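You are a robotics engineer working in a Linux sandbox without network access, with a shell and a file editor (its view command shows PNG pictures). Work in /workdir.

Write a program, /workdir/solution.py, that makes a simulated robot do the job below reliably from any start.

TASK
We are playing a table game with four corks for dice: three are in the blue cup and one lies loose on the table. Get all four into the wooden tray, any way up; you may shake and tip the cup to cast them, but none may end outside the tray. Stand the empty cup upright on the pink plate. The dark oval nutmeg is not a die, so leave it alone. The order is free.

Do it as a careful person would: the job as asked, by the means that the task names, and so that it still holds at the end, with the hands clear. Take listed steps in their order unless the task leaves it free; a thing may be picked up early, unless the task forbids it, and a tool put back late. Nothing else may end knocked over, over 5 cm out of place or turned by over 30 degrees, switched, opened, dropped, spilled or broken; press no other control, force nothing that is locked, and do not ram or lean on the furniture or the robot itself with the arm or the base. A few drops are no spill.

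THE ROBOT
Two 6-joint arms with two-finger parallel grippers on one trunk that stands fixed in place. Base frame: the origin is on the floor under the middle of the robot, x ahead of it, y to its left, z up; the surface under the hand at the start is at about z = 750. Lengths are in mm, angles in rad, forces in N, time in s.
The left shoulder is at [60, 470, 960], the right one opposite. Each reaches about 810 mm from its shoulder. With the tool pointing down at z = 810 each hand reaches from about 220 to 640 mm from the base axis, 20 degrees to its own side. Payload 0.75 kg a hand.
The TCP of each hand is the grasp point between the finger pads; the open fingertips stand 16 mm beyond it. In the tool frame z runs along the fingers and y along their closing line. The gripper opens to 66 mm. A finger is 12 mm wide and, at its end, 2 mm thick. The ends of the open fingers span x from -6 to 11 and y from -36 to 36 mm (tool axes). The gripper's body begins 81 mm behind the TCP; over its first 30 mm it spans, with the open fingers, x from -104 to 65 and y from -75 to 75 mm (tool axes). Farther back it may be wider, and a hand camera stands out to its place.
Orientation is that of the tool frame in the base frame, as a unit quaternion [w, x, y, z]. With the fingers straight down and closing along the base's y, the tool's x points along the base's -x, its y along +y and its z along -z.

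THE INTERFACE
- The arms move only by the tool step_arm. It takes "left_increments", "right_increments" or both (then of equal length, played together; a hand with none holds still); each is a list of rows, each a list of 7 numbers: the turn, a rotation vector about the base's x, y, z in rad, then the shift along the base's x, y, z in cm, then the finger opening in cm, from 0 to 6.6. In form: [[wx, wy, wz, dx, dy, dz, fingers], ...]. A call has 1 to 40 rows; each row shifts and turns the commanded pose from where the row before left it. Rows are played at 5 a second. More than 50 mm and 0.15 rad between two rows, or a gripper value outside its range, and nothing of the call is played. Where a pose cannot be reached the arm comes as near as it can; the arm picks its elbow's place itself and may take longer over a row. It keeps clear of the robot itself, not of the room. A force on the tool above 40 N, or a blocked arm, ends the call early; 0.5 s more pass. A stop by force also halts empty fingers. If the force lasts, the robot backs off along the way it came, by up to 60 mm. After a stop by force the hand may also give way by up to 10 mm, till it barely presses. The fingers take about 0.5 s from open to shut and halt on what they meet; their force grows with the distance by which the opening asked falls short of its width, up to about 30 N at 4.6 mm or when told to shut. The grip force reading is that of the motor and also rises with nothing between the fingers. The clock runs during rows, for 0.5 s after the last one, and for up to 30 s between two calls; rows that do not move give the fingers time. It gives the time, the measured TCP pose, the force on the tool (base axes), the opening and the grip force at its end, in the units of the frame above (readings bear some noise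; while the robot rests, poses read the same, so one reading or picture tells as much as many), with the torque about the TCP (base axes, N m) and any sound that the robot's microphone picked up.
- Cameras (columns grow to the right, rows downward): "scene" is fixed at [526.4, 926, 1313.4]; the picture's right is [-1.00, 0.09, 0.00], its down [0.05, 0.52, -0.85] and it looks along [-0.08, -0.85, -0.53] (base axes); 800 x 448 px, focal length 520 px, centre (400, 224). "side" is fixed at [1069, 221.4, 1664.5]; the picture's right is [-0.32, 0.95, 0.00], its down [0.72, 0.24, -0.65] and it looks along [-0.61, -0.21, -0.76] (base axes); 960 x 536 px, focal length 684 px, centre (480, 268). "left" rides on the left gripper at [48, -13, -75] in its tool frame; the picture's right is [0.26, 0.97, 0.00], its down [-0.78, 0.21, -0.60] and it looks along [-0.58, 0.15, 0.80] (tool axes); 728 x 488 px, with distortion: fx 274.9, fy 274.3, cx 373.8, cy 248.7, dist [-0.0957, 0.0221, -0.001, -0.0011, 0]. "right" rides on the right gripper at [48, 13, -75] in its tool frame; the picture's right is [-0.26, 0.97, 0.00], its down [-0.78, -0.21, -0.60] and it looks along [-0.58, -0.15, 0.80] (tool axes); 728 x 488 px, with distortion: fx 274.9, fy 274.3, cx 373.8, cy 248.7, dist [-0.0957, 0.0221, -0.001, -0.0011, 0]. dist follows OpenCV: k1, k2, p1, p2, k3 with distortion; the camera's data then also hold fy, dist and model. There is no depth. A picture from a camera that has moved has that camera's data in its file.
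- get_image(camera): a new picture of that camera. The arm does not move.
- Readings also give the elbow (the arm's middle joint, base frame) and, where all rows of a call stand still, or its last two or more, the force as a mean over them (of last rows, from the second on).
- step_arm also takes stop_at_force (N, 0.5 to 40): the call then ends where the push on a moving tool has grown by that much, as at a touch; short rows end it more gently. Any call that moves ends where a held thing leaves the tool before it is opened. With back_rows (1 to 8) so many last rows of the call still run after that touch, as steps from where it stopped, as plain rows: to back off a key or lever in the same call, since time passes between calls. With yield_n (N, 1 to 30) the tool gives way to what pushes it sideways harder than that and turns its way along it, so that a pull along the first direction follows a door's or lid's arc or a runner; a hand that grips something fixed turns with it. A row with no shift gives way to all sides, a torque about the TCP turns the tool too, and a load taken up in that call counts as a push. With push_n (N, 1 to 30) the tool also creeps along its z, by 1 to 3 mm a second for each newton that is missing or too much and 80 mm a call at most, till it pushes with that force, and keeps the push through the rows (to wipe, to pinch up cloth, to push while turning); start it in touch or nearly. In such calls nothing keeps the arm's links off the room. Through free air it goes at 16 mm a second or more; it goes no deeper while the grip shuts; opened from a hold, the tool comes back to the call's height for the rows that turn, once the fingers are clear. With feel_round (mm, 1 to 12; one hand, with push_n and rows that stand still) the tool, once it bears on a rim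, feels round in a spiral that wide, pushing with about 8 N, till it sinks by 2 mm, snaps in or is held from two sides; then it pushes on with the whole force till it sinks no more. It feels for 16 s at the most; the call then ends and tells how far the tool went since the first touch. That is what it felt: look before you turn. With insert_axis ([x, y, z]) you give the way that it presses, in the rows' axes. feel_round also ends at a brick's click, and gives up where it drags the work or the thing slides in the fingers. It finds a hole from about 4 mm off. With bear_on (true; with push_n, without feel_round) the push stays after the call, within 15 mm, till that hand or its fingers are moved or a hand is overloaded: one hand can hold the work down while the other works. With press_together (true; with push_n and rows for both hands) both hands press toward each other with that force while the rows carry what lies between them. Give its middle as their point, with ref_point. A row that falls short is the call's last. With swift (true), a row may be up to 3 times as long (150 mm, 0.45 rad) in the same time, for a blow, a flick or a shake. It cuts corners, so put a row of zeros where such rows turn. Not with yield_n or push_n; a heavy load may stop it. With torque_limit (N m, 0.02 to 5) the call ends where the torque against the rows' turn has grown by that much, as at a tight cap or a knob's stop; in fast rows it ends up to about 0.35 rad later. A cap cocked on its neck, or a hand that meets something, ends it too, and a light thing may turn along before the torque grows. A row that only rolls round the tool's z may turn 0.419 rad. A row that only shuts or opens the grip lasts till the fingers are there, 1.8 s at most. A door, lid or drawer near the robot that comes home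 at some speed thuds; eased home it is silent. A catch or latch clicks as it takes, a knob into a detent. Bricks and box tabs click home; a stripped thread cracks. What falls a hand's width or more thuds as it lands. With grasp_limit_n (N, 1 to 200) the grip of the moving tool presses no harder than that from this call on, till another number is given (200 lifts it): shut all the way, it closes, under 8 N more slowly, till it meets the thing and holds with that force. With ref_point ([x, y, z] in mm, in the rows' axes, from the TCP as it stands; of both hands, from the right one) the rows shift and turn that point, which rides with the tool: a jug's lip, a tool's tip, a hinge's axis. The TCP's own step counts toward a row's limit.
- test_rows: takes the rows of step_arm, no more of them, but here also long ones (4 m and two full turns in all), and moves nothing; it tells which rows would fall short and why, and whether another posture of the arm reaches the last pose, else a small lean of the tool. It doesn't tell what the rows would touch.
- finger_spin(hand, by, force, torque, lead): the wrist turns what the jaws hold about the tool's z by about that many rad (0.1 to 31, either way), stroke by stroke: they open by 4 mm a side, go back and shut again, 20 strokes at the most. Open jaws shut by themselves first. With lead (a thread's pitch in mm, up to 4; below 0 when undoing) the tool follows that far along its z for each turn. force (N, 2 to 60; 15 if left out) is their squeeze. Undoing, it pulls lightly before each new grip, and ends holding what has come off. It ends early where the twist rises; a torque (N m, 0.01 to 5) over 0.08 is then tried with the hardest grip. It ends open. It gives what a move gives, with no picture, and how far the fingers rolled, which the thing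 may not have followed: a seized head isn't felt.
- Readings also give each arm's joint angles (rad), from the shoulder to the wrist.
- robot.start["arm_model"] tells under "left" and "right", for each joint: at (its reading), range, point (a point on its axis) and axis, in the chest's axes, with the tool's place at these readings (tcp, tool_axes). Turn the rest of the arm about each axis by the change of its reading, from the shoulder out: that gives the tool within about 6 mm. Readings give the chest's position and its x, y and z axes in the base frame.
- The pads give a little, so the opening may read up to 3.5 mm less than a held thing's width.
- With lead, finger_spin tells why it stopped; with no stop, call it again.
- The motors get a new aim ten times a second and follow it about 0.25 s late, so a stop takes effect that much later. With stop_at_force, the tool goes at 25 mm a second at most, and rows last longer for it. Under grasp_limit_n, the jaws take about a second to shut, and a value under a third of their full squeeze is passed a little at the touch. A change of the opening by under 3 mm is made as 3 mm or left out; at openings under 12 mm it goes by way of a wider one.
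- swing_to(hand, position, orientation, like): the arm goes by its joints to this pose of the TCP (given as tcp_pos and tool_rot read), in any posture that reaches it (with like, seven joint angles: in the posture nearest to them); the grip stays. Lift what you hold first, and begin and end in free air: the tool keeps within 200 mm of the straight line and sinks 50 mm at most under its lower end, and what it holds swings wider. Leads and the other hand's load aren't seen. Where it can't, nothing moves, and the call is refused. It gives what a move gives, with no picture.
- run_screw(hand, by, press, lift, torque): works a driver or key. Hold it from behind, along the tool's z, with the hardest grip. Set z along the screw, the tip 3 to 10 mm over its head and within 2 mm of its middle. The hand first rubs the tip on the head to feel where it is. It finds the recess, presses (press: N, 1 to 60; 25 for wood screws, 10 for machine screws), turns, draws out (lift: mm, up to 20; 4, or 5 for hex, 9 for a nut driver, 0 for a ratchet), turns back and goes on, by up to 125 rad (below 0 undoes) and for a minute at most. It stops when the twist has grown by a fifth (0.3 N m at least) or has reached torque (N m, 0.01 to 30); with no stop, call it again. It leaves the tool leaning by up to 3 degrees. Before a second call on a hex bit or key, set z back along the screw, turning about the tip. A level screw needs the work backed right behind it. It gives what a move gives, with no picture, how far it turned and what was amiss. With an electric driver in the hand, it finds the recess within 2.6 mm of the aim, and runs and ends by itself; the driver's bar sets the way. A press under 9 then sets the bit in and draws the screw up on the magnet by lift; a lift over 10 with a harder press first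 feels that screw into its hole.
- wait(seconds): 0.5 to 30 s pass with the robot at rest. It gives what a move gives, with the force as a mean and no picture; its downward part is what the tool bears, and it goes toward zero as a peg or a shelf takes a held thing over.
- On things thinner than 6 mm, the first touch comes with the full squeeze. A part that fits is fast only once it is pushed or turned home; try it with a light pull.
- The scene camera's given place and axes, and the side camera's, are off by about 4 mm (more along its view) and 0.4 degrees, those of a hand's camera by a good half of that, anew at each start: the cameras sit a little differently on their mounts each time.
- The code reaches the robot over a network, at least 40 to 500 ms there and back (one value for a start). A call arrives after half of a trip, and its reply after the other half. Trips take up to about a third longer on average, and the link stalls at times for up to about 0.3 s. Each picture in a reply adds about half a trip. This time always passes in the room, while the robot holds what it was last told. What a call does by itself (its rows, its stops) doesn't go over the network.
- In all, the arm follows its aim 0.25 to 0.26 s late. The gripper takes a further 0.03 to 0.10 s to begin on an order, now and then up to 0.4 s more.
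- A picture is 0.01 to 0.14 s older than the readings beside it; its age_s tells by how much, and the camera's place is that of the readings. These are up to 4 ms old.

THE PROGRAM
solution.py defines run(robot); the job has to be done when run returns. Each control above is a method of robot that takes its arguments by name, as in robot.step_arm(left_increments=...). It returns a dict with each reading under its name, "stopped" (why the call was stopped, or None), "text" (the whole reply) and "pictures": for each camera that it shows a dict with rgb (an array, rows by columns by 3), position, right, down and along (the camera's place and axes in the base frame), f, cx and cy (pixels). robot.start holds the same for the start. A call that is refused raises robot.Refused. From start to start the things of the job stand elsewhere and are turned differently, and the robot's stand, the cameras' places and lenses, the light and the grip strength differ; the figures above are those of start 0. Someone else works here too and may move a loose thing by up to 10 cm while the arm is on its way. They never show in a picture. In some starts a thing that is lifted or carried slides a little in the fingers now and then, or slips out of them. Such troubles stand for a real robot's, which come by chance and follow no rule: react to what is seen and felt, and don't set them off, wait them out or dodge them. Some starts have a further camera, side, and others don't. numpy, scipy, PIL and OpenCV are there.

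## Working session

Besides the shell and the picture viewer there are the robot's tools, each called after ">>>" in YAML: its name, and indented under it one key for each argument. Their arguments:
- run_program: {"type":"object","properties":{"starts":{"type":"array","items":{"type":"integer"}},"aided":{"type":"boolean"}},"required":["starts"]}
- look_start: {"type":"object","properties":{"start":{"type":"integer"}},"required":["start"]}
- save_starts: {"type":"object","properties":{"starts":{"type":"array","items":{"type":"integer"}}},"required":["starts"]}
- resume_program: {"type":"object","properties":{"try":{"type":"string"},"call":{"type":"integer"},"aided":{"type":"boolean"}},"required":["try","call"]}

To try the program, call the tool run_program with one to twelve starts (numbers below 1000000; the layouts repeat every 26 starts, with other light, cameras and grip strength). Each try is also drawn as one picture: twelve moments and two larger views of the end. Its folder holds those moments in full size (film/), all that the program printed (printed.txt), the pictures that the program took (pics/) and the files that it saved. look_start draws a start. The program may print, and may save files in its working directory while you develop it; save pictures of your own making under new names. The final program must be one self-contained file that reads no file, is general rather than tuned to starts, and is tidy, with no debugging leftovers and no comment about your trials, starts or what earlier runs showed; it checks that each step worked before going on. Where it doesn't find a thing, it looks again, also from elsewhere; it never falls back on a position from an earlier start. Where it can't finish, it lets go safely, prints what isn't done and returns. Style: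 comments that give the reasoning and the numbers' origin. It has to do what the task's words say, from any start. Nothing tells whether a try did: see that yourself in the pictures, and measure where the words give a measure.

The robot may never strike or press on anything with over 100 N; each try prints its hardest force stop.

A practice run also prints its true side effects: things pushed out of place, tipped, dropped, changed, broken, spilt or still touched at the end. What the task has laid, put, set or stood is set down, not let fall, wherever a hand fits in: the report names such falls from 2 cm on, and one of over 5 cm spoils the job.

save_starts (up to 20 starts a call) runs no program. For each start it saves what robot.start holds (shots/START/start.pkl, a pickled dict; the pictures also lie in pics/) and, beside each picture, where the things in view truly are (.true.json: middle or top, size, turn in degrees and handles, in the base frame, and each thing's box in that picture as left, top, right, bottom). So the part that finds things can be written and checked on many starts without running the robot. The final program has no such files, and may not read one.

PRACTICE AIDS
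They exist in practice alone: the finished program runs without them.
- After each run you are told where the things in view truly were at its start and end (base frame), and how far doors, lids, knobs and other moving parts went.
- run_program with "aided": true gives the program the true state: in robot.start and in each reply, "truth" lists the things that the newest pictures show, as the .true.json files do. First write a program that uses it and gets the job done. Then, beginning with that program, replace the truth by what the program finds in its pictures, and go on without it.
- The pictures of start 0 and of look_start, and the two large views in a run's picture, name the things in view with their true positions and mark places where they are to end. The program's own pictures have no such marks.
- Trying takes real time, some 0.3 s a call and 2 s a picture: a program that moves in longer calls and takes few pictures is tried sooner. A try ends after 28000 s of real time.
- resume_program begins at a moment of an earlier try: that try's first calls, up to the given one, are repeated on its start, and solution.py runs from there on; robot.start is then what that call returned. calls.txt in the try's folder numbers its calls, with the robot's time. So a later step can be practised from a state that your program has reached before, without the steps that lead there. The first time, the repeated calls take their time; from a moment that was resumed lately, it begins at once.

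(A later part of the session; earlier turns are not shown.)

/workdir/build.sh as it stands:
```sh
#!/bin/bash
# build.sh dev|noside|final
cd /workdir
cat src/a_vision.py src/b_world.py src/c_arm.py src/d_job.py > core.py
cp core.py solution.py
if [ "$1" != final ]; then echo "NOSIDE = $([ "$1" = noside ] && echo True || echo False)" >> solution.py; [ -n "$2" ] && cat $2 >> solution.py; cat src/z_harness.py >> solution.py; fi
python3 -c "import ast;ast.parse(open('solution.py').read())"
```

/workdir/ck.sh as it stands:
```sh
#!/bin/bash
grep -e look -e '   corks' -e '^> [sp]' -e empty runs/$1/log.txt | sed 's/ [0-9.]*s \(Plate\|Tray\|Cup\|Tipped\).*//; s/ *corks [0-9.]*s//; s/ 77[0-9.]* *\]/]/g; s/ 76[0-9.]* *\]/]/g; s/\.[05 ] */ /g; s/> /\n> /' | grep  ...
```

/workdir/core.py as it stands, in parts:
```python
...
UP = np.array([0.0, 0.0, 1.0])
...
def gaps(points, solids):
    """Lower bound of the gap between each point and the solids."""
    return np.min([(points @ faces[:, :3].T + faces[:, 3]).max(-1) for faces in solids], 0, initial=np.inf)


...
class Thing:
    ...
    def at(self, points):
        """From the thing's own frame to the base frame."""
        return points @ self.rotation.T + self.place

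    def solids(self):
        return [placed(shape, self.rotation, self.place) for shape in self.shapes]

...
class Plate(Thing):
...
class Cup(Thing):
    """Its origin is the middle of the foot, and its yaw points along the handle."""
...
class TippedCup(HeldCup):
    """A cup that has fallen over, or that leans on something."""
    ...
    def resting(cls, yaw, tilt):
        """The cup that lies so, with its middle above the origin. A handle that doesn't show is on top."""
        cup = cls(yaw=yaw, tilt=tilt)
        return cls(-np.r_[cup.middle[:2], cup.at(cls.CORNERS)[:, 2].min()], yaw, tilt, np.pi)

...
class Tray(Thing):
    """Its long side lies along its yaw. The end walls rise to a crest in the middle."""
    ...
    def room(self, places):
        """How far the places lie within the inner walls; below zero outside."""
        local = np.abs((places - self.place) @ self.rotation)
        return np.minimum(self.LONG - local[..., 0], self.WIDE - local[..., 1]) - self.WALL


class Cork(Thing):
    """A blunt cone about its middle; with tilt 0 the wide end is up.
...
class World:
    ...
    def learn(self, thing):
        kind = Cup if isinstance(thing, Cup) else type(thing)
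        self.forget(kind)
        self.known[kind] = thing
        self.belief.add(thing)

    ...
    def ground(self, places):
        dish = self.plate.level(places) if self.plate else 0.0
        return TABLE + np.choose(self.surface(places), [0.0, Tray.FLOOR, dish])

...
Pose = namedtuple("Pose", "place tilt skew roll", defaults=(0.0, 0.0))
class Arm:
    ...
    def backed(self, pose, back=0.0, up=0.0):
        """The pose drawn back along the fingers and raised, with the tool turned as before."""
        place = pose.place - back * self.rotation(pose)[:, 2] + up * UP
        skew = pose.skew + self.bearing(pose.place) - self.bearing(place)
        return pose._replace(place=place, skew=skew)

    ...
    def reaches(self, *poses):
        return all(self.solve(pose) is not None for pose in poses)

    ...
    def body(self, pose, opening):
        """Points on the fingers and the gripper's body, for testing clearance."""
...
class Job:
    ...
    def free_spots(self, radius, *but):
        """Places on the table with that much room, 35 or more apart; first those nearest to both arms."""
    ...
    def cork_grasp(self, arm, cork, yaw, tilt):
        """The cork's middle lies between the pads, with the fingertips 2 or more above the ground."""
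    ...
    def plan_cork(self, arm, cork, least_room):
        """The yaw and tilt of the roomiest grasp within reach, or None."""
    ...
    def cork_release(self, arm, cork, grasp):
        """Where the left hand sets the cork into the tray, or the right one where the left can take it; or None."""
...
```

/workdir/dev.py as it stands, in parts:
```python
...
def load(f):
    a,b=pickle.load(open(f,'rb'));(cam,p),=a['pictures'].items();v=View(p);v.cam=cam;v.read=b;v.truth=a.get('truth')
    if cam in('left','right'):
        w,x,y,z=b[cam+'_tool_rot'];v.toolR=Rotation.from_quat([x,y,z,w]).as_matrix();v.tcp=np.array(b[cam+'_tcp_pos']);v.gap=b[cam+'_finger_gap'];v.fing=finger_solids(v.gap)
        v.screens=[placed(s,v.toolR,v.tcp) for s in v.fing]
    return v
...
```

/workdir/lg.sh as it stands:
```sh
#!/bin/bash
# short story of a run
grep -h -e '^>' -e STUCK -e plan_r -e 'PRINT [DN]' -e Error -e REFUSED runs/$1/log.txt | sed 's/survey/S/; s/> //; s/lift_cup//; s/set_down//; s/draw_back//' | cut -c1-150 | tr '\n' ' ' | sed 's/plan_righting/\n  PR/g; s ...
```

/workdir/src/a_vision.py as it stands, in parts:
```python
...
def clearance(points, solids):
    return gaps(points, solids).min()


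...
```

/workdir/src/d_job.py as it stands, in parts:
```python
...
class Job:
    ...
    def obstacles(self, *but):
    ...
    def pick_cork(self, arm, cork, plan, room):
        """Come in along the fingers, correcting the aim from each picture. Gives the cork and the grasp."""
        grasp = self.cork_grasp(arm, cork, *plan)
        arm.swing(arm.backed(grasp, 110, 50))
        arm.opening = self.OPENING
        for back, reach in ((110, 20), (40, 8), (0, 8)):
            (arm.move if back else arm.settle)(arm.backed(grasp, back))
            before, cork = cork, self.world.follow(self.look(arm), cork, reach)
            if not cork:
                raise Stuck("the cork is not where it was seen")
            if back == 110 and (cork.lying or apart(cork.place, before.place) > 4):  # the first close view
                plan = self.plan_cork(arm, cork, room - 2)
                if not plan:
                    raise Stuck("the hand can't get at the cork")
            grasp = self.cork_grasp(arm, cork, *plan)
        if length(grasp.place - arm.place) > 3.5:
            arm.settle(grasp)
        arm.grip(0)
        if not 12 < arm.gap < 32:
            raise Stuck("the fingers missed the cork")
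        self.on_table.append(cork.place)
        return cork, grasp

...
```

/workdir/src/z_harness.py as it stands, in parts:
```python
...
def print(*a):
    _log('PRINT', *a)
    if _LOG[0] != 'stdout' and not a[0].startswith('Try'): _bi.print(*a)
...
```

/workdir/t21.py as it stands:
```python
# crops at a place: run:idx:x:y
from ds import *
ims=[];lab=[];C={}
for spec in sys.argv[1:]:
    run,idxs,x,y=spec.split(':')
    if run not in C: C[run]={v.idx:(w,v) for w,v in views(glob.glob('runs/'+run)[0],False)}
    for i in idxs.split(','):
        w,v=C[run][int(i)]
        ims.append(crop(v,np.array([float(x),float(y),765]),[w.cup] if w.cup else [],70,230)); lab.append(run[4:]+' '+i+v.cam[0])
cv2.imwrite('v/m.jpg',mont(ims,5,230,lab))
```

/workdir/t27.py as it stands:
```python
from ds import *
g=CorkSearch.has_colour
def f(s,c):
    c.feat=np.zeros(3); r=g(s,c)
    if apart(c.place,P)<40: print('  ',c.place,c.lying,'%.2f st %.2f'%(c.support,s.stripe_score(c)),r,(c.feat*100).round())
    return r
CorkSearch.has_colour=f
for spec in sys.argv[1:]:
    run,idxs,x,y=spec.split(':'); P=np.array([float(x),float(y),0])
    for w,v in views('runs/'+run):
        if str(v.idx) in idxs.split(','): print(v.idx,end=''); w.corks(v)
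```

>>> run_program:
  starts: [40,50,41,42,44,45,46,47]
  aided: true

```text
start 40: the program ran to its end; ended at 294 s after 166 calls; force stops 0; side effects: none; picture: runs/020_start40/film.png
truly, at the start (base frame, mm): cork middle [316.0, -111.0, 764.0], turned 133.0 degrees; serving tray top [687.0, 178.0, 759.0], turned 55.0 degrees; cork middle [403.0, -35.0, 824.0], turned 45.0 degrees; cork middle [403.0, -35.0, 796.0], turned 45.0 degrees; cork middle [403.0, -35.0, 768.0], turned 45.0 degrees; teacup middle [394.0, -26.0, 783.0], turned 135.0 degrees; side plate middle [467.0, -156.0, 758.0], turned 45.0 degrees; nutmeg middle [391.0, -388.0, 758.0], turned 45.0 degrees
truly, at the end (base frame, mm): cork middle [535.0, 107.0, 773.0], turned 131.0 degrees; serving tray top [687.0, 178.0, 759.0], turned 55.0 degrees; cork middle [523.0, -174.0, 769.0], turned 56.0 degrees; cork middle [711.0, 169.0, 769.0], turned 122.0 degrees; cork middle [670.0, 199.0, 769.0], turned 52.0 degrees; teacup middle [475.0, -134.0, 790.0], turned 125.0 degrees; side plate middle [467.0, -156.0, 758.0], turned 45.0 degrees; nutmeg middle [391.0, -388.0, 758.0], turned 45.0 degrees
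Not done: only 3 of the 4 corks are seen in the tray; a cork lies outside the tray

start 50: the program ran to its end; ended at 522 s after 294 calls; force stops 0; side effects: cork on the floor; picture: runs/020_start50/film.png
truly, at the start (base frame, mm): cork middle [327.0, -32.0, 764.0], turned 157.0 degrees; serving tray top [750.0, 216.0, 759.0], turned 39.0 degrees; cork middle [474.0, 35.0, 824.0], turned 45.0 degrees; cork middle [474.0, 35.0, 796.0], turned 45.0 degrees; cork middle [474.0, 35.0, 768.0], turned 45.0 degrees; teacup middle [464.0, 45.0, 783.0], turned 135.0 degrees; side plate middle [568.0, -108.0, 758.0], turned 146.0 degrees; nutmeg middle [462.0, -317.0, 758.0], turned 45.0 degrees
truly, at the end (base frame, mm): cork middle [616.0, 186.0, 773.0], turned -109.0 degrees; serving tray top [749.0, 216.0, 759.0], turned 38.0 degrees; cork middle [-119.0, 848.0, 14.0], turned -168.0 degrees; cork middle [696.0, 237.0, 769.0], turned -16.0 degrees; cork middle [685.0, 195.0, 773.0], turned -93.0 degrees; teacup middle [560.0, -98.0, 790.0], turned 131.0 degrees; side plate middle [568.0, -108.0, 758.0], turned 146.0 degrees; nutmeg middle [462.0, -317.0, 758.0], turned 45.0 degrees
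Not done: only 3 of the 4 corks are seen in the tray

start 41: the program ran to its end; ended at 338 s after 199 calls; force stops 2, the hardest at 40 N; side effects: cork on the floor; picture: runs/020_start41/film.png
truly, at the start (base frame, mm): cork middle [312.0, 21.0, 764.0], turned -143.0 degrees; serving tray top [658.0, 205.0, 759.0], turned 45.0 degrees; cork middle [403.0, 35.0, 824.0], turned 45.0 degrees; cork middle [403.0, 35.0, 796.0], turned 45.0 degrees; cork middle [403.0, 35.0, 768.0], turned 45.0 degrees; teacup middle [394.0, 45.0, 783.0], turned 135.0 degrees; side plate middle [426.0, -168.0, 758.0], turned 65.0 degrees; nutmeg middle [391.0, -317.0, 758.0], turned 45.0 degrees; wooden tray middle [658.0, 205.0, 781.0], turned 45.0 degrees
truly, at the end (base frame, mm): cork middle [509.0, 161.0, 773.0], turned -151.0 degrees; serving tray top [658.0, 205.0, 759.0], turned 45.0 degrees; cork middle [-61.0, 295.0, 10.0], turned 75.0 degrees; cork middle [590.0, 225.0, 769.0], turned -3.0 degrees; cork middle [695.0, 236.0, 769.0], turned -111.0 degrees; teacup middle [420.0, -157.0, 790.0], turned 120.0 degrees; side plate middle [426.0, -168.0, 758.0], turned 65.0 degrees; nutmeg middle [391.0, -317.0, 758.0], turned 45.0 degrees
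Not done: only 3 of the 4 corks are seen in the tray

start 42: the program ran to its end; ended at 270 s after 167 calls; force stops 0; side effects: cork on the floor; picture: runs/020_start42/film.png
truly, at the start (base frame, mm): cork middle [291.0, -63.0, 764.0], turned 109.0 degrees; serving tray top [658.0, 205.0, 759.0], turned 45.0 degrees; cork middle [403.0, 35.0, 824.0], turned 45.0 degrees; cork middle [403.0, 35.0, 796.0], turned 45.0 degrees; cork middle [403.0, 35.0, 768.0], turned 45.0 degrees; teacup middle [394.0, 45.0, 783.0], turned 135.0 degrees; side plate middle [490.0, -93.0, 758.0], turned -46.0 degrees; nutmeg middle [391.0, -317.0, 758.0], turned 45.0 degrees
truly, at the end (base frame, mm): cork middle [508.0, 161.0, 773.0], turned 141.0 degrees; serving tray top [658.0, 205.0, 759.0], turned 45.0 degrees; cork middle [-229.0, 388.0, 10.0], turned 82.0 degrees; cork middle [536.0, 264.0, 769.0], turned 159.0 degrees; cork middle [858.0, 287.0, 769.0], turned -14.0 degrees; teacup middle [481.0, -82.0, 790.0], turned 128.0 degrees; side plate middle [490.0, -93.0, 758.0], turned -46.0 degrees; nutmeg middle [391.0, -317.0, 758.0], turned 45.0 degrees
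Not done: only 3 of the 4 corks are seen in the tray

start 44: the program ran to its end; ended at 167 s after 108 calls; force stops 0; side effects: none; picture: runs/020_start44/film.png
truly, at the start (base frame, mm): cork middle [381.0, -128.0, 764.0], turned 107.0 degrees; serving tray top [663.0, 168.0, 759.0], turned 37.0 degrees; cork middle [403.0, -35.0, 824.0], turned 45.0 degrees; cork middle [403.0, -35.0, 796.0], turned 45.0 degrees; cork middle [403.0, -35.0, 768.0], turned 45.0 degrees; teacup middle [394.0, -26.0, 783.0], turned 135.0 degrees; side plate middle [454.0, -226.0, 758.0], turned 144.0 degrees; nutmeg middle [391.0, -388.0, 758.0], turned 45.0 degrees; wooden tray middle [663.0, 168.0, 781.0], turned 37.0 degrees
truly, at the end (base frame, mm): cork middle [512.0, 154.0, 773.0], turned 135.0 degrees; serving tray top [663.0, 168.0, 759.0], turned 37.0 degrees; cork middle [696.0, 141.0, 769.0], turned -74.0 degrees; cork middle [710.0, 187.0, 769.0], turned 11.0 degrees; cork middle [653.0, 157.0, 773.0], turned -89.0 degrees; teacup middle [450.0, -209.0, 790.0], turned 121.0 degrees; side plate middle [454.0, -226.0, 758.0], turned 144.0 degrees; nutmeg middle [391.0, -388.0, 758.0], turned 45.0 degrees
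Done.

start 45: the program ran to its end; ended at 194 s after 107 calls; force stops 0; side effects: none; picture: runs/020_start45/film.png
truly, at the start (base frame, mm): cork middle [339.0, -16.0, 764.0], turned -21.0 degrees; serving tray top [658.0, 205.0, 759.0], turned 45.0 degrees; cork middle [403.0, 35.0, 824.0], turned 45.0 degrees; cork middle [403.0, 35.0, 796.0], turned 45.0 degrees; cork middle [403.0, 35.0, 768.0], turned 45.0 degrees; teacup middle [394.0, 45.0, 783.0], turned 135.0 degrees; side plate middle [442.0, -166.0, 758.0], turned 37.0 degrees; nutmeg middle [391.0, -317.0, 758.0], turned 45.0 degrees
truly, at the end (base frame, mm): cork middle [506.0, 161.0, 773.0], turned -65.0 degrees; serving tray top [658.0, 205.0, 759.0], turned 45.0 degrees; cork middle [700.0, 233.0, 769.0], turned 133.0 degrees; cork middle [686.0, 206.0, 769.0], turned 135.0 degrees; cork middle [655.0, 197.0, 773.0], turned 156.0 degrees; teacup middle [442.0, -154.0, 790.0], turned 127.0 degrees; side plate middle [442.0, -166.0, 758.0], turned 37.0 degrees; nutmeg middle [391.0, -317.0, 758.0], turned 45.0 degrees
Done.

start 46: the program ran to its end; ended at 194 s after 114 calls; force stops 0; side effects: none; picture: runs/020_start46/film.png
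truly, at the start (base frame, mm): cork middle [284.0, -20.0, 764.0], turned -26.0 degrees; serving tray top [692.0, 231.0, 759.0], turned -134.0 degrees; cork middle [474.0, 35.0, 824.0], turned 45.0 degrees; cork middle [474.0, 35.0, 796.0], turned 45.0 degrees; cork middle [474.0, 35.0, 768.0], turned 45.0 degrees; teacup middle [464.0, 45.0, 783.0], turned 135.0 degrees; side plate middle [490.0, -161.0, 758.0], turned -142.0 degrees; nutmeg middle [462.0, -317.0, 758.0], turned 45.0 degrees
truly, at the end (base frame, mm): cork middle [538.0, 189.0, 773.0], turned 10.0 degrees; serving tray top [692.0, 231.0, 759.0], turned -134.0 degrees; cork middle [711.0, 249.0, 769.0], turned 163.0 degrees; cork middle [686.0, 220.0, 773.0], turned 55.0 degrees; cork middle [700.0, 194.0, 769.0], turned -11.0 degrees; teacup middle [482.0, -149.0, 790.0], turned 125.0 degrees; side plate middle [490.0, -161.0, 758.0], turned -142.0 degrees; nutmeg middle [462.0, -317.0, 758.0], turned 45.0 degrees
Done.

start 47: the program ran to its end; ended at 209 s after 128 calls; force stops 0; side effects: none; picture: runs/020_start47/film.png
truly, at the start (base frame, mm): cork middle [416.0, 117.0, 764.0], turned 146.0 degrees; serving tray top [728.0, 205.0, 759.0], turned 45.0 degrees; cork middle [474.0, 35.0, 824.0], turned 45.0 degrees; cork middle [474.0, 35.0, 796.0], turned 45.0 degrees; cork middle [474.0, 35.0, 768.0], turned 45.0 degrees; teacup middle [464.0, 45.0, 783.0], turned 135.0 degrees; side plate middle [525.0, -135.0, 758.0], turned 136.0 degrees; nutmeg middle [462.0, -317.0, 758.0], turned 45.0 degrees
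truly, at the end (base frame, mm): cork middle [580.0, 160.0, 773.0], turned 102.0 degrees; serving tray top [728.0, 205.0, 759.0], turned 45.0 degrees; cork middle [716.0, 249.0, 769.0], turned 106.0 degrees; cork middle [694.0, 234.0, 773.0], turned 8.0 degrees; cork middle [708.0, 193.0, 773.0], turned -31.0 degrees; teacup middle [516.0, -123.0, 790.0], turned 128.0 degrees; side plate middle [525.0, -135.0, 758.0], turned 136.0 degrees; nutmeg middle [462.0, -317.0, 758.0], turned 45.0 degrees
Done.
```

```bash
cd /workdir && for s in 40 50 41 42; do echo == $s; ./lg.sh 020_start$s | cut -c1-420 | sed 's/stopped in row.*N (the[^S]*/force /' | head -8; grep -h -e TRUE -e '^> ' runs/020_start$s/log.txt | sed -n '/lift_cup/,$p' | head -0; sed -n '/practice drop/,$p' runs/020_start$s/log.txt | grep -e TRUE -e '^> [sc]' | sed 's/\(wood\|side\|nutm\)[^;]*;//g; s/ *TRUE//' | tr -d '\n' | cut -c1-560; echo; grep -B1 'STUCK lift_cup practice' runs/020_start$s/log.txt | head -1; done
```

```text
== 40
      1 S pick_cork lay_cork S pick_cup < STUCK stopped in row 5 (left hand): the held thing left the tool; the commanded pose is now the measured one S 
      1  PR 1.2s left grip [15. 37. 59.] [-0.1 -0.2 -1. ] [ 0.9 -0.6 -0.7] shift_cup pick_cup S pick_cup cast stand_cup S PRINT Not done: only 3 of the 4 corks are seen in the tray; a cork lies outside the tray 


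== 50
      1 S pick_cork < STUCK pick_cork the cork is not where it was seen S pick_cork < STUCK pick_cork the cork is not where it was seen S pick_cork < STUCK pick_cork the cork is not where it was seen S pick_cork lay_cork S pick_cup < STUCK practice drop S 
      1  PR 1.4s right grip [-40. 0. 59.] [ 0.2 0. -1. ] [ 1. -0.8 -0.3] shift_cup pick_cup < STUCK pick_cup the cup is not where it was seen < STUCK shift_cup the cup is not where it was seen S 
      1  PR 1.7s right grip [-37. 15. 59.] [ 0.3 0.3 -0.9] [ 0.7 -0.7 0.2] 
      1  PR 0.1s None shift_cup pick_cup < STUCK pick_cup the cup is not where it was seen < STUCK shift_cup the cup is not where it was seen S 
      1  PR 1.7s right grip [-37. 15. 59.] [ 0.2 -0.1 -1. ] [ 1.1 -0.8 0.1] 
      1  PR 0.0s None shift_cup pick_cup < STUCK pick_cup the cup is not where it was seen < STUCK shift_cup the cup is not where it was seen S 
      1  PR 1.7s right grip [-37. 15. 59.] [ 0.3 0.3 -0.9] [ 0.7 -0.7 -3. ] 
      1  PR 0.0s None shift_cup pick_cup < STUCK pick_cup the cup is not where it was seen < STUCK shift_cup the cup is not where it was seen S 
 cork -119 848 14 180 -168; cork 390 52 772 62 -103; cork 420 47 765 88 -90; teac 416 55 781 60 99;> survey> shift_cup> survey> shift_cup> survey> shift_cup> survey> shift_cup> survey> shift_cup> survey> shift_cup cork 390 54 773 61 -108; cork 420 48 765 87 -93; teac 415 56 781 59 98; cork 339 7 826 15 -38; cork 345 23 856 66 -80; teac 345 18 839 2 122; cork 347 14 766 92 -62; cork 354 -6 771 16 -78; teac 346 19 784 3 122; cork 347 14 765 90 -65; cork 353 -6 770 16 -77; teac 344 18 783 0 122;> survey cork 354 -6 770 16 -77; teac 345 18 783 0 122; cork 34

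      TRUE cork 111 509 57 38 -96; cork 397 66 780 61 -37; cork 423 55 768 78 -43; teac 417 58 780 58 100;
== 41
      1 S pick_cork lay_cork S pick_cup < STUCK practice drop S 
      1  PR 1.3s right grip [-37. 15. 59.] [ 0.4 0.6 -0.7] [ 0.7 -0.9 0. ] shift_cup pick_cup S < STUCK S stopped (right hand): the force on the tool passed its limit at 40 N (the readings are from after the stop); the commanded pose is now the m S < STUCK S stopped (right hand): the force on the tool passed its limit at 40 N (the readings are from after the stop); the commanded pose is now the m S 
      1  PR 1.7s right grip [-37. 15. 59.] [-0. -0.4 -0.9] [ 0.4 -0.1 0.4] shift_cup pick_cup S pick_cup cast stand_cup S PRINT Not done: only 3 of the 4 corks are seen in the tray 

 cork -61 295 10 86 75;> survey> shift_cup cork 309 21 763 86 -89; cork 338 30 767 104 -77; teac 331 45 781 83 97; cork 309 21 763 86 -91; cork 339 29 767 103 -77; teac 332 44 781 83 97; cork 400 -165 823 10 -31; cork 401 -166 851 10 -35; teac 406 -158 838 10 106; cork 404 -163 807 9 -35; cork 404 -161 779 9 -31; teac 410 -155 794 9 105; cork 403 -164 781 15 -25; cork 404 -168 809 15 -28; teac 408 -158 797 15 111; cork 402 -163 780 13 -24; cork 404 -167 808 13 -27; teac 408 -157 796 13 112; cork 401 -168 802 0 -18; cork 404 -169 774 0 -15; teac 405 -160 

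      TRUE cork -63 289 10 86 77; cork 309 24 763 86 -93; cork 339 31 767 104 -81; teac 333 46 781 83 92;
== 42
      1 S pick_cork lay_cork S pick_cup < STUCK practice drop S 
      1  PR 1.2s right grip [-37. 15. 59.] [ 0.4 0.6 -0.7] [ 0.7 -1.1 -0.1] shift_cup pick_cup S pick_cup cast stand_cup S PRINT Not done: only 3 of the 4 corks are seen in the tray 

 cork -229 388 10 86 82; cork 330 39 763 86 -151; teac 335 51 781 83 87;> survey> shift_cup cork 301 30 763 86 -82; cork 330 38 763 86 -146; teac 334 50 781 83 92; cork 300 30 764 85 -80; cork 329 38 763 84 -142; teac 333 51 781 82 94; cork 311 -10 833 41 -158; cork 332 -5 817 84 150; teac 326 9 838 7 101; cork 313 -7 781 41 -159; cork 334 -2 766 83 145; teac 327 12 787 8 100; cork 313 -8 781 40 -160; cork 334 -2 766 80 140; teac 327 11 788 9 100; cork 312 -7 780 42 -158; cork 333 -2 766 82 143; teac 327 12 787 7 101; cork 310 -6 777 48 -152; cork 332 -1

      TRUE cork -198 371 28 154 5; cork 301 33 763 86 -86; cork 330 39 763 86 -150; teac 336 51 781 83 87;
```

```bash
cd /workdir && for f in $(grep -l 'left the tool' runs/*/log.txt runs/*/printed.txt); do echo $f $(grep -B8 -m1 'left the tool' $f | grep -e step_ | tail -3 | sed 's/q \[[^]]*\]//; s/stopped in//; s/(left.*//; s/.*step_ l//; s/F \[[^]]*\]//'); done; grep -B7 -A3 -m1 'left the tool' runs/020_start40/log.txt | grep -o 'teac[^;]*' | tr '\n' ';'; ./ck.sh 020_start50 | head -9 | cut -c1-200;  ./ck.sh 020_start40 | grep -o 'L[0-9]*. [^L]*\[ *52[0-9] -1[^;]*' | sed 's/ .*\[/ /' | tr '\n' ';'; grep -B2 'passed its limit' runs/020_start41/log.txt | grep -e swing -e step_ | cut -c1-110
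```

```text
runs/010_start9/log.txt t100.2 [362 86 799] gap 14.4 t101.6 [363 86 799] gap 5.6 t104.0 [363 87 828] gap 0.0 row 4
runs/012_start15/log.txt t55.4 [374 96 807] gap 5.4 t57.1 [372 97 826] gap 5.4 t61.0 [374 92 925] gap 0.0 row 10
runs/014_start27/log.txt t44.4 [395 44 813] gap 5.7 t46.0 [394 45 835] gap 5.7 t48.6 [393 44 879] gap 0.0 row 5
runs/015_start1/log.txt t178.6 [351 28 813] gap 14.0 t179.9 [351 28 814] gap 5.3 t182.2 [351 27 836] gap 0.0 row 5
runs/016_start1/log.txt t317.8 [356 46 812] gap 14.0 t319.1 [356 46 812] gap 5.3 t321.1 [356 47 837] gap 0.0 row 5
runs/016_start4/log.txt t250.5 [342 10 811] gap 5.4 t252.2 [341 13 831] gap 5.4 t255.5 [341 10 909] gap 0.0 row 8
runs/018_start7/log.txt 94 step_ r t167.1 [449 -82 812] gap 12.9 95 step_ r t168.5 [449 -79 813] gap 5.1 96 step_ r t172.6 [369 -35 872] gap 0.0 row 14 (right hand): the held thing left the tool; the commanded pose is now the measured one ['stopped in row 14 (right hand): the held thing left the tool; the commanded pose is now the measured one']
runs/018_start9/log.txt t166.6 [332 33 806] gap 5.5 t168.4 [331 35 826] gap 5.4 t172.6 [334 36 922] gap 0.0 row 10
runs/019_start40/log.txt t64.8 [353 -3 801] gap 5.4 t66.5 [353 -2 823] gap 5.4 t69.5 [356 -2 892] gap 0.0 row 6
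runs/019_start43/log.txt t61.6 [381 30 815] gap 15.1 t62.8 [381 30 815] gap 5.8 t64.8 [380 30 838] gap 0.0 row 5
runs/019_start50/log.txt t61.5 [444 93 810] gap 5.5 t63.1 [441 94 828] gap 5.5 t65.8 [442 94 885] gap 0.0 row 6
runs/020_start40/log.txt t67.0 [353 -2 801] gap 5.4 t68.7 [352 -1 821] gap 5.4 t71.5 [354 -1 876] gap 0.0 row 5
runs/010_start9/printed.txt
runs/012_start15/printed.txt
runs/014_start27/printed.txt
runs/015_start1/printed.txt
teac 393 -27 783 0 137;teac 392 -25 803 1 136;teac 380 27 781 60 158;
survey L2l L3l [326 -34 ] 0 0 s0.94; empty False
pick_cork L4l [325 -33 ] 0 0 s0.95; L5l
survey L8l L9l empty False L10r empty False L11r [261 -53.] 0 0 s0.94;
pick_cork L12l
survey L15l L16l empty False L17r L18r [258 -59 ] 0 0 s0.94;
pick_cork L19l
survey L22l L23l empty False L24r L25r [251 -65 ] 0 0 s0.94;
pick_cork L26l [237 -71 ] 0 0 s0.95; L27l [236 -70 ] 0 0 s0.93; L28l [236 -71 ] 0 0 s0.83; L31l L34l
L63r  529 -175 ] 85 -47 s0.73;  79 swing r t128.4 [ 487 -261  923] q [ 16  56  37  30 123  37] F [-34 -10  -3] gap 27.9 stopped (right hand)
  83 swing r t132.2 [ 491 -280  942] q [ 14  53  38  27 123  35] F [-34  -8  -4] gap 27.9 stopped (right hand)
```

```bash
cd /workdir && sed -i 's/((110, 20), (40, 8), (0, 8))/((110, 40), (40, 8), (0, 8))/' src/d_job.py; cat t19.py; OMP_NUM_THREADS=1 timeout 500 python3 t19.py 'runs/01[2-8]*' 'runs/020*' 2>&1 | cut -c1-170 | tail -32
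```

```text
import pickle,glob,sys,numpy as np
from scipy.spatial.transform import Rotation as R
np.set_printoptions(precision=0,suppress=True)
n={'cork':0,'teacup':0}
for run in sorted(sum([glob.glob(g) for g in sys.argv[1:]],[])):
    try: calls=pickle.load(open(run+'/rec.pkl','rb'))[1]
    except Exception: continue
    for h in ('left','right'):
        last=None
        for i,(nm,kw,o) in enumerate(calls):
            if not isinstance(o,dict) or 't' not in o or h+'_increments' not in kw: continue
            if kw[h+'_increments'][-1][6]>0: last=None; continue
            tcp=np.array(o[h+'_tcp_pos']); M=R.from_quat(np.roll(o[h+'_tool_rot'],-1)).as_matrix(); g=o[h+'_finger_gap']
            kind=last[0] if last else 'cork' if g>12 else 'teacup'
            T=[t for t in o.get('truth') or [] if t['name']==kind]
            if not T: continue
            t=min(T,key=lambda t:np.linalg.norm(t['centre']-tcp)); p=((t['handles'][0] if kind=='teacup' else t['centre'])-tcp)@M
            if not last and np.linalg.norm(p)>40: continue
            if not last: n[kind]+=1
            if last and (np.linalg.norm(p-last[1])>3.5 or o['stopped']): print(run[5:],i,kind,p-last[1],'tilt',last[2],t['tilt'],'gap',last[3],g,'rows',len(kw[h+'_increments']),'LEFT' if o['stopped'] else '')
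            last=(kind,p,t['tilt'],g)
print(n)
018_start8 136 teacup [ 0. -2.  4.] tilt 0 0 gap 5.6 5.6 rows 10 
018_start8 144 teacup [ -8. -25.   1.] tilt 1 133 gap 5.6 5.6 rows 33 
018_start8 145 teacup [ 8. 24. -1.] tilt 133 1 gap 5.6 5.6 rows 27 
018_start8 148 teacup [-5. -7. -0.] tilt 1 46 gap 5.6 5.6 rows 14 
018_start8 173 teacup [-12.   8.   5.] tilt 56 10 gap 2.2 2.2 rows 21 
018_start8 174 teacup [-3. -2. -0.] tilt 10 11 gap 2.2 2.2 rows 11 
018_start9 90 teacup [77. 71. 56.] tilt 1 59 gap 5.4 0.0 rows 10 LEFT
020_start40 21 cork [-2.  4. -5.] tilt 0 1 gap 18.1 17.2 rows 17 
020_start40 46 teacup [110.  12.  -6.] tilt 1 60 gap 5.4 0.0 rows 8 LEFT
020_start40 103 teacup [  7. -20.  -1.] tilt 1 133 gap 5.4 5.4 rows 32 
020_start40 104 teacup [-6. 20.  0.] tilt 133 1 gap 5.4 5.4 rows 27 
020_start40 109 teacup [-3. -2.  0.] tilt 1 3 gap 5.4 5.4 rows 16 
020_start41 135 teacup [ 5. 38. -1.] tilt 1 133 gap 5.3 5.3 rows 33 
020_start41 136 teacup [ -4. -38.   1.] tilt 133 1 gap 5.3 5.3 rows 27 
020_start42 15 cork [ 0.  4. -0.] tilt 0 0 gap 18.7 18.7 rows 7 
020_start42 23 cork [ 0. -4.  0.] tilt 0 0 gap 18.7 18.7 rows 9 
020_start42 93 teacup [-1.  2. -4.] tilt 0 1 gap 5.5 5.5 rows 9 
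020_start42 103 teacup [ 8. 44.  0.] tilt 1 133 gap 5.5 5.5 rows 33 
020_start42 104 teacup [ -8. -43.  -0.] tilt 133 1 gap 5.5 5.5 rows 27 
020_start44 50 teacup [ 3. -9. -1.] tilt 1 132 gap 5.3 5.3 rows 33 
020_start44 51 teacup [-3. 10.  1.] tilt 132 1 gap 5.3 5.3 rows 27 
020_start45 77 teacup [ 2. -6.  0.] tilt 1 128 gap 5.5 5.5 rows 33 
020_start45 78 teacup [-2.  7.  1.] tilt 128 5 gap 5.5 5.5 rows 27 
020_start46 23 cork [ 1. -4. -0.] tilt 0 0 gap 18.1 18.1 rows 7 
020_start46 84 teacup [ -6. -34.   1.] tilt 3 135 gap 5.6 5.6 rows 33 
020_start46 85 teacup [ 7. 34. -1.] tilt 135 3 gap 5.6 5.6 rows 27 
020_start47 97 teacup [ 1. 25.  1.] tilt 4 151 gap 5.5 5.5 rows 30 
020_start47 98 teacup [ -1. -24.  -1.] tilt 151 4 gap 5.5 5.5 rows 27 
020_start50 73 cork [-3. -4. -8.] tilt 0 1 gap 18.2 17.8 rows 24 
020_start50 231 teacup [ 3. 31.  0.] tilt 1 133 gap 5.5 5.5 rows 32 
020_start50 232 teacup [ -3. -32.   0.] tilt 133 2 gap 5.5 5.5 rows 27 
{'cork': 87, 'teacup': 78}
```

```bash
cd /workdir && ./build.sh dev; ./ck.sh 020_start40 | sed -n '6p;9p' | cut -c1-250; OMP_NUM_THREADS=1 python3 t27.py 020_start40:23,24,25,31,32,57,58,63,64,65:525:-174; OMP_NUM_THREADS=1 python3 t21.py 020_start40:21,22,23,24,25,32,57,58,63,64:525:-174
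```

```text
survey L23l [539 107.] 0 0 s0.94; [ 494 -145 ] 0 0 s0.85; L24l [538 107 ] 0 0 s0.94; [ 493 -145 ] 0 0 s0.87; L25r [539 106 ] 0 0 s0.93; [ 493 -144 ] 0 0 s0.89;
survey L31l [540 107.] 0 0 s0.93; [ 493 -146 ] 0 0 s0.86; L32l [539 106 ] 0 0 s0.95; [ 493 -146 ] 0 0 s0.87; empty False
2324253132575863   [ 529.5 -175.   767.6] True 0.73 st 0.27 True [0. 0. 0.]
6465
```

View /workdir/v/m.jpg

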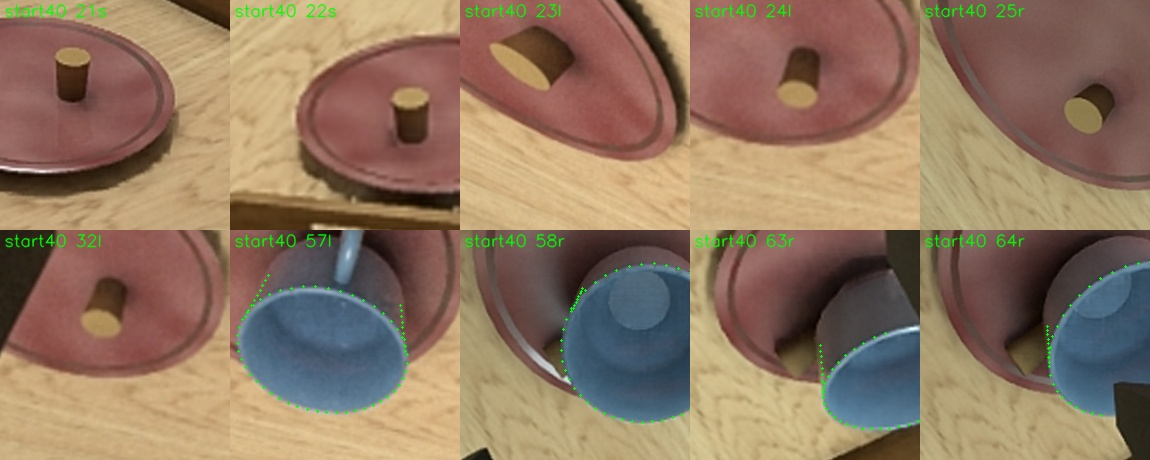

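```bash
cd /workdir && cat > t29.py <<'EOF'
from core import *
import pickle,time,sys,multiprocessing as mp
np.set_printoptions(precision=0,suppress=True,linewidth=170)
st=pickle.load(open('runs/020_start40/rec.pkl','rb'))[0]
class R: start=st
L={'a':((687,178,55),(467,-156),(403,-35),(316,-111)),'b':((750,216,39),(568,-108),(474,35),(416,117))}[sys.argv[1]]
def mk():
    j=Job(R); w=j.world
    w.learn(Tray((*L[0][:2],750),np.radians(L[0][2]))); w.learn(Plate((*L[1],750)))
    c=TippedCup.resting(np.radians(80),1.04); c.state[:3]+=[L[2][0]-20,L[2][1]+40,750]; w.learn(c)
    j.on_table=[*w.tray.at(Tray.FEET),np.array([*L[3],750.]),*w.plate.at(Plate.FEET),*Cup((*L[2],750)).at(Cup.FEET),c.middle]
    j.seen={Cup,Plate,Tray}
    return j
def one(a):
    j=mk(); p=np.array([*a,0.]); p[2]=j.world.ground(p); s=''
    if j.world.tray.room(p)>-20: return '###'
    if gaps(p+14*UP,j.world.cup.solids())<10: return 'CUP'
    for c in (Cork(p+14*UP),Cork(p+9.85*UP,0.2,Cork.LYING),Cork(p+9.85*UP,1.0,Cork.LYING)):
        j.corks=[c]; r='.'
        for arm in j.arms:
            plan=j.plan_cork(arm,c,4.0)
            if plan:
                r=arm.name[0]
                if j.cork_release(arm,c,j.cork_grasp(arm,c,*plan)): r=r.upper(); break
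        s+=r
    return s
if __name__=='__main__':
    j=mk(); print([s[:2].tolist() for s in j.free_spots(35)],[s[:2].tolist() for s in j.free_spots(55,j.world.cup)])
    P=mp.Pool(2); X=range(240,800,50); print('    ',*X)
    for y in range(100,-400,-50): print('%4d'%y,*P.map(one,[(x,y) for x in X]),flush=True)
EOF
OMP_NUM_THREADS=1 timeout 550 python3 t29.py a
```

```text
[[352.0, -58.0], [448.0, 2.0], [388.0, -58.0], [328.0, -94.0], [436.0, -34.0], [484.0, -10.0], [364.0, -94.0], [520.0, -34.0], [556.0, -58.0], [568.0, -94.0]] [[376.0, -10.0], [412.0, 2.0], [364.0, -46.0], [448.0, -10.0], [340.0, -82.0]]
     240 290 340 390 440 490 540 590 640 690 740 790
 100 LLL LLL LLL LLL ### ### ### ### ### ### ### ###
  50 LLL LLL L.L CUP ... ### ### ### ### ### ### ###
   0 LLL LLL ... CUP ... r.. ### ### ### ### ### ...
 -50 LLL LLL LLr rr. rr. r.r rrr ..r ### ### ... ...
-100 LrL LLL LrL ... rrr rrr ... rrr r.r ### ... ...
-150 LrL LLr LrL LrL rrr rrr rrr rrr rrr ... ... ...
-200 rrr rrr rrr ... rrr rrr rrr rrr rrr rr. ... ...
-250 rrr rrr rrr rrr r.r rr. rrr rrr rrr rrr ... ...
-300 rrr rrr rrr rrr rrr rrr rrr rrr rrr rrr rr. ...
-350 rrr rrr rrr rrr rrr rrr rrr rrr rrr rrr rr. ...
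```

```bash
cd /workdir && OMP_NUM_THREADS=1 python3 - a <<'EOF'
from t29 import *
j=mk(); c=Cork((493,-145,771)); j.corks=[c]; arm=j.right
g=j.cork_grasp(arm,c,*j.plan_cork(arm,c,4.0)); print(g)
for s in j.free_spots(35,c):
    r=Pose(s+22*UP,max(g.tilt,.45))
    print(s,[bool(j.plan_cork(j.left,Cork(s+14*UP),k)) for k in (4,10)],arm.reaches(r),arm.reaches(arm.backed(r,0,100)),round(clearance(arm.body(r,44),j.obstacles(c))))
print(j.cork_release(arm,c,g))
EOF
```

```text
Pose(place=array([ 492., -145.,  778.]), tilt=0.45, skew=np.float64(0.0), roll=0.0)
[352. -58. 750.] [True, False] True True 7
[448.   2. 750.] [False, False] True True -24
[388. -58. 750.] [False, False] True True 2
[328. -94. 750.] [True, True] True True 9
[436. -34. 750.] [False, False] True True -11
[484. -10. 750.] [False, False] True True -4
[364. -94. 750.] [True, False] True True 4
[520. -34. 750.] [False, False] True True 7
[556. -58. 750.] [False, False] True True 7
[568. -94. 750.] [False, False] True True 7
None
```

```bash
cd /workdir && ls && wc -l src/*.py && cat build.sh sub.py t29.py
```

```text
build.sh
cal.py
cal2.py
cal3.py
ck.sh
core.py
dev.py
ds.py
e1.py
e2.py
ex
exlib.py
gt.pkl
kin.py
lg.sh
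mont.py
pics
runs
shots
solution.py
src
src_before_tipped
start0
sub.py
t1.py
t10.py
t11.py
t12.py
t13.py
t14.py
t15.py
t16.py
t17.py
t18.py
t19.py
t2.py
t20.py
t21.py
t22.py
t23.py
t24.py
t25.py
t26.py
t27.py
t28.py
t29.py
t3.py
t4.py
t5.py
t6.py
t7.py
t8.py
t9.py
tr.py
v
vis.py
z.py
  536 src/a_vision.py
  362 src/b_world.py
  273 src/c_arm.py
  576 src/d_job.py
   81 src/z_harness.py
 1828 total
#!/bin/bash
# build.sh dev|noside|final
cd /workdir
cat src/a_vision.py src/b_world.py src/c_arm.py src/d_job.py > core.py
cp core.py solution.py
if [ "$1" != final ]; then echo "NOSIDE = $([ "$1" = noside ] && echo True || echo False)" >> solution.py; [ -n "$2" ] && cat $2 >> solution.py; cat src/z_harness.py >> solution.py; fi
python3 -c "import ast;ast.parse(open('solution.py').read())"
def sub(f,a,b):
    s=open(f).read(); assert s.count(a)==1,(f,a,s.count(a)); open(f,'w').write(s.replace(a,b))
A='src/a_vision.py'; B='src/b_world.py'; C='src/c_arm.py'; D='src/d_job.py'; Z='src/z_harness.py'
from core import *
import pickle,time,sys,multiprocessing as mp
np.set_printoptions(precision=0,suppress=True,linewidth=170)
st=pickle.load(open('runs/020_start40/rec.pkl','rb'))[0]
class R: start=st
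L={'a':((687,178,55),(467,-156),(403,-35),(316,-111)),'b':((750,216,39),(568,-108),(474,35),(416,117))}[sys.argv[1]]
def mk():
    j=Job(R); w=j.world
    w.learn(Tray((*L[0][:2],750),np.radians(L[0][2]))); w.learn(Plate((*L[1],750)))
    c=TippedCup.resting(np.radians(80),1.04); c.state[:3]+=[L[2][0]-20,L[2][1]+40,750]; w.learn(c)
    j.on_table=[*w.tray.at(Tray.FEET),np.array([*L[3],750.]),*w.plate.at(Plate.FEET),*Cup((*L[2],750)).at(Cup.FEET),c.middle]
    j.seen={Cup,Plate,Tray}
    return j
def one(a):
    j=mk(); p=np.array([*a,0.]); p[2]=j.world.ground(p); s=''
    if j.world.tray.room(p)>-20: return '###'
    if gaps(p+14*UP,j.world.cup.solids())<10: return 'CUP'
    for c in (Cork(p+14*UP),Cork(p+9.85*UP,0.2,Cork.LYING),Cork(p+9.85*UP,1.0,Cork.LYING)):
        j.corks=[c]; r='.'
        for arm in j.arms:
            plan=j.plan_cork(arm,c,4.0)
            if plan:
                r=arm.name[0]
                if j.cork_release(arm,c,j.cork_grasp(arm,c,*plan)): r=r.upper(); break
        s+=r
    return s
if __name__=='__main__':
    j=mk(); print([s[:2].tolist() for s in j.free_spots(35)],[s[:2].tolist() for s in j.free_spots(55,j.world.cup)])
    P=mp.Pool(2); X=range(240,800,50); print('    ',*X)
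    for y in range(100,-400,-50): print('%4d'%y,*P.map(one,[(x,y) for x in X]),flush=True)
```

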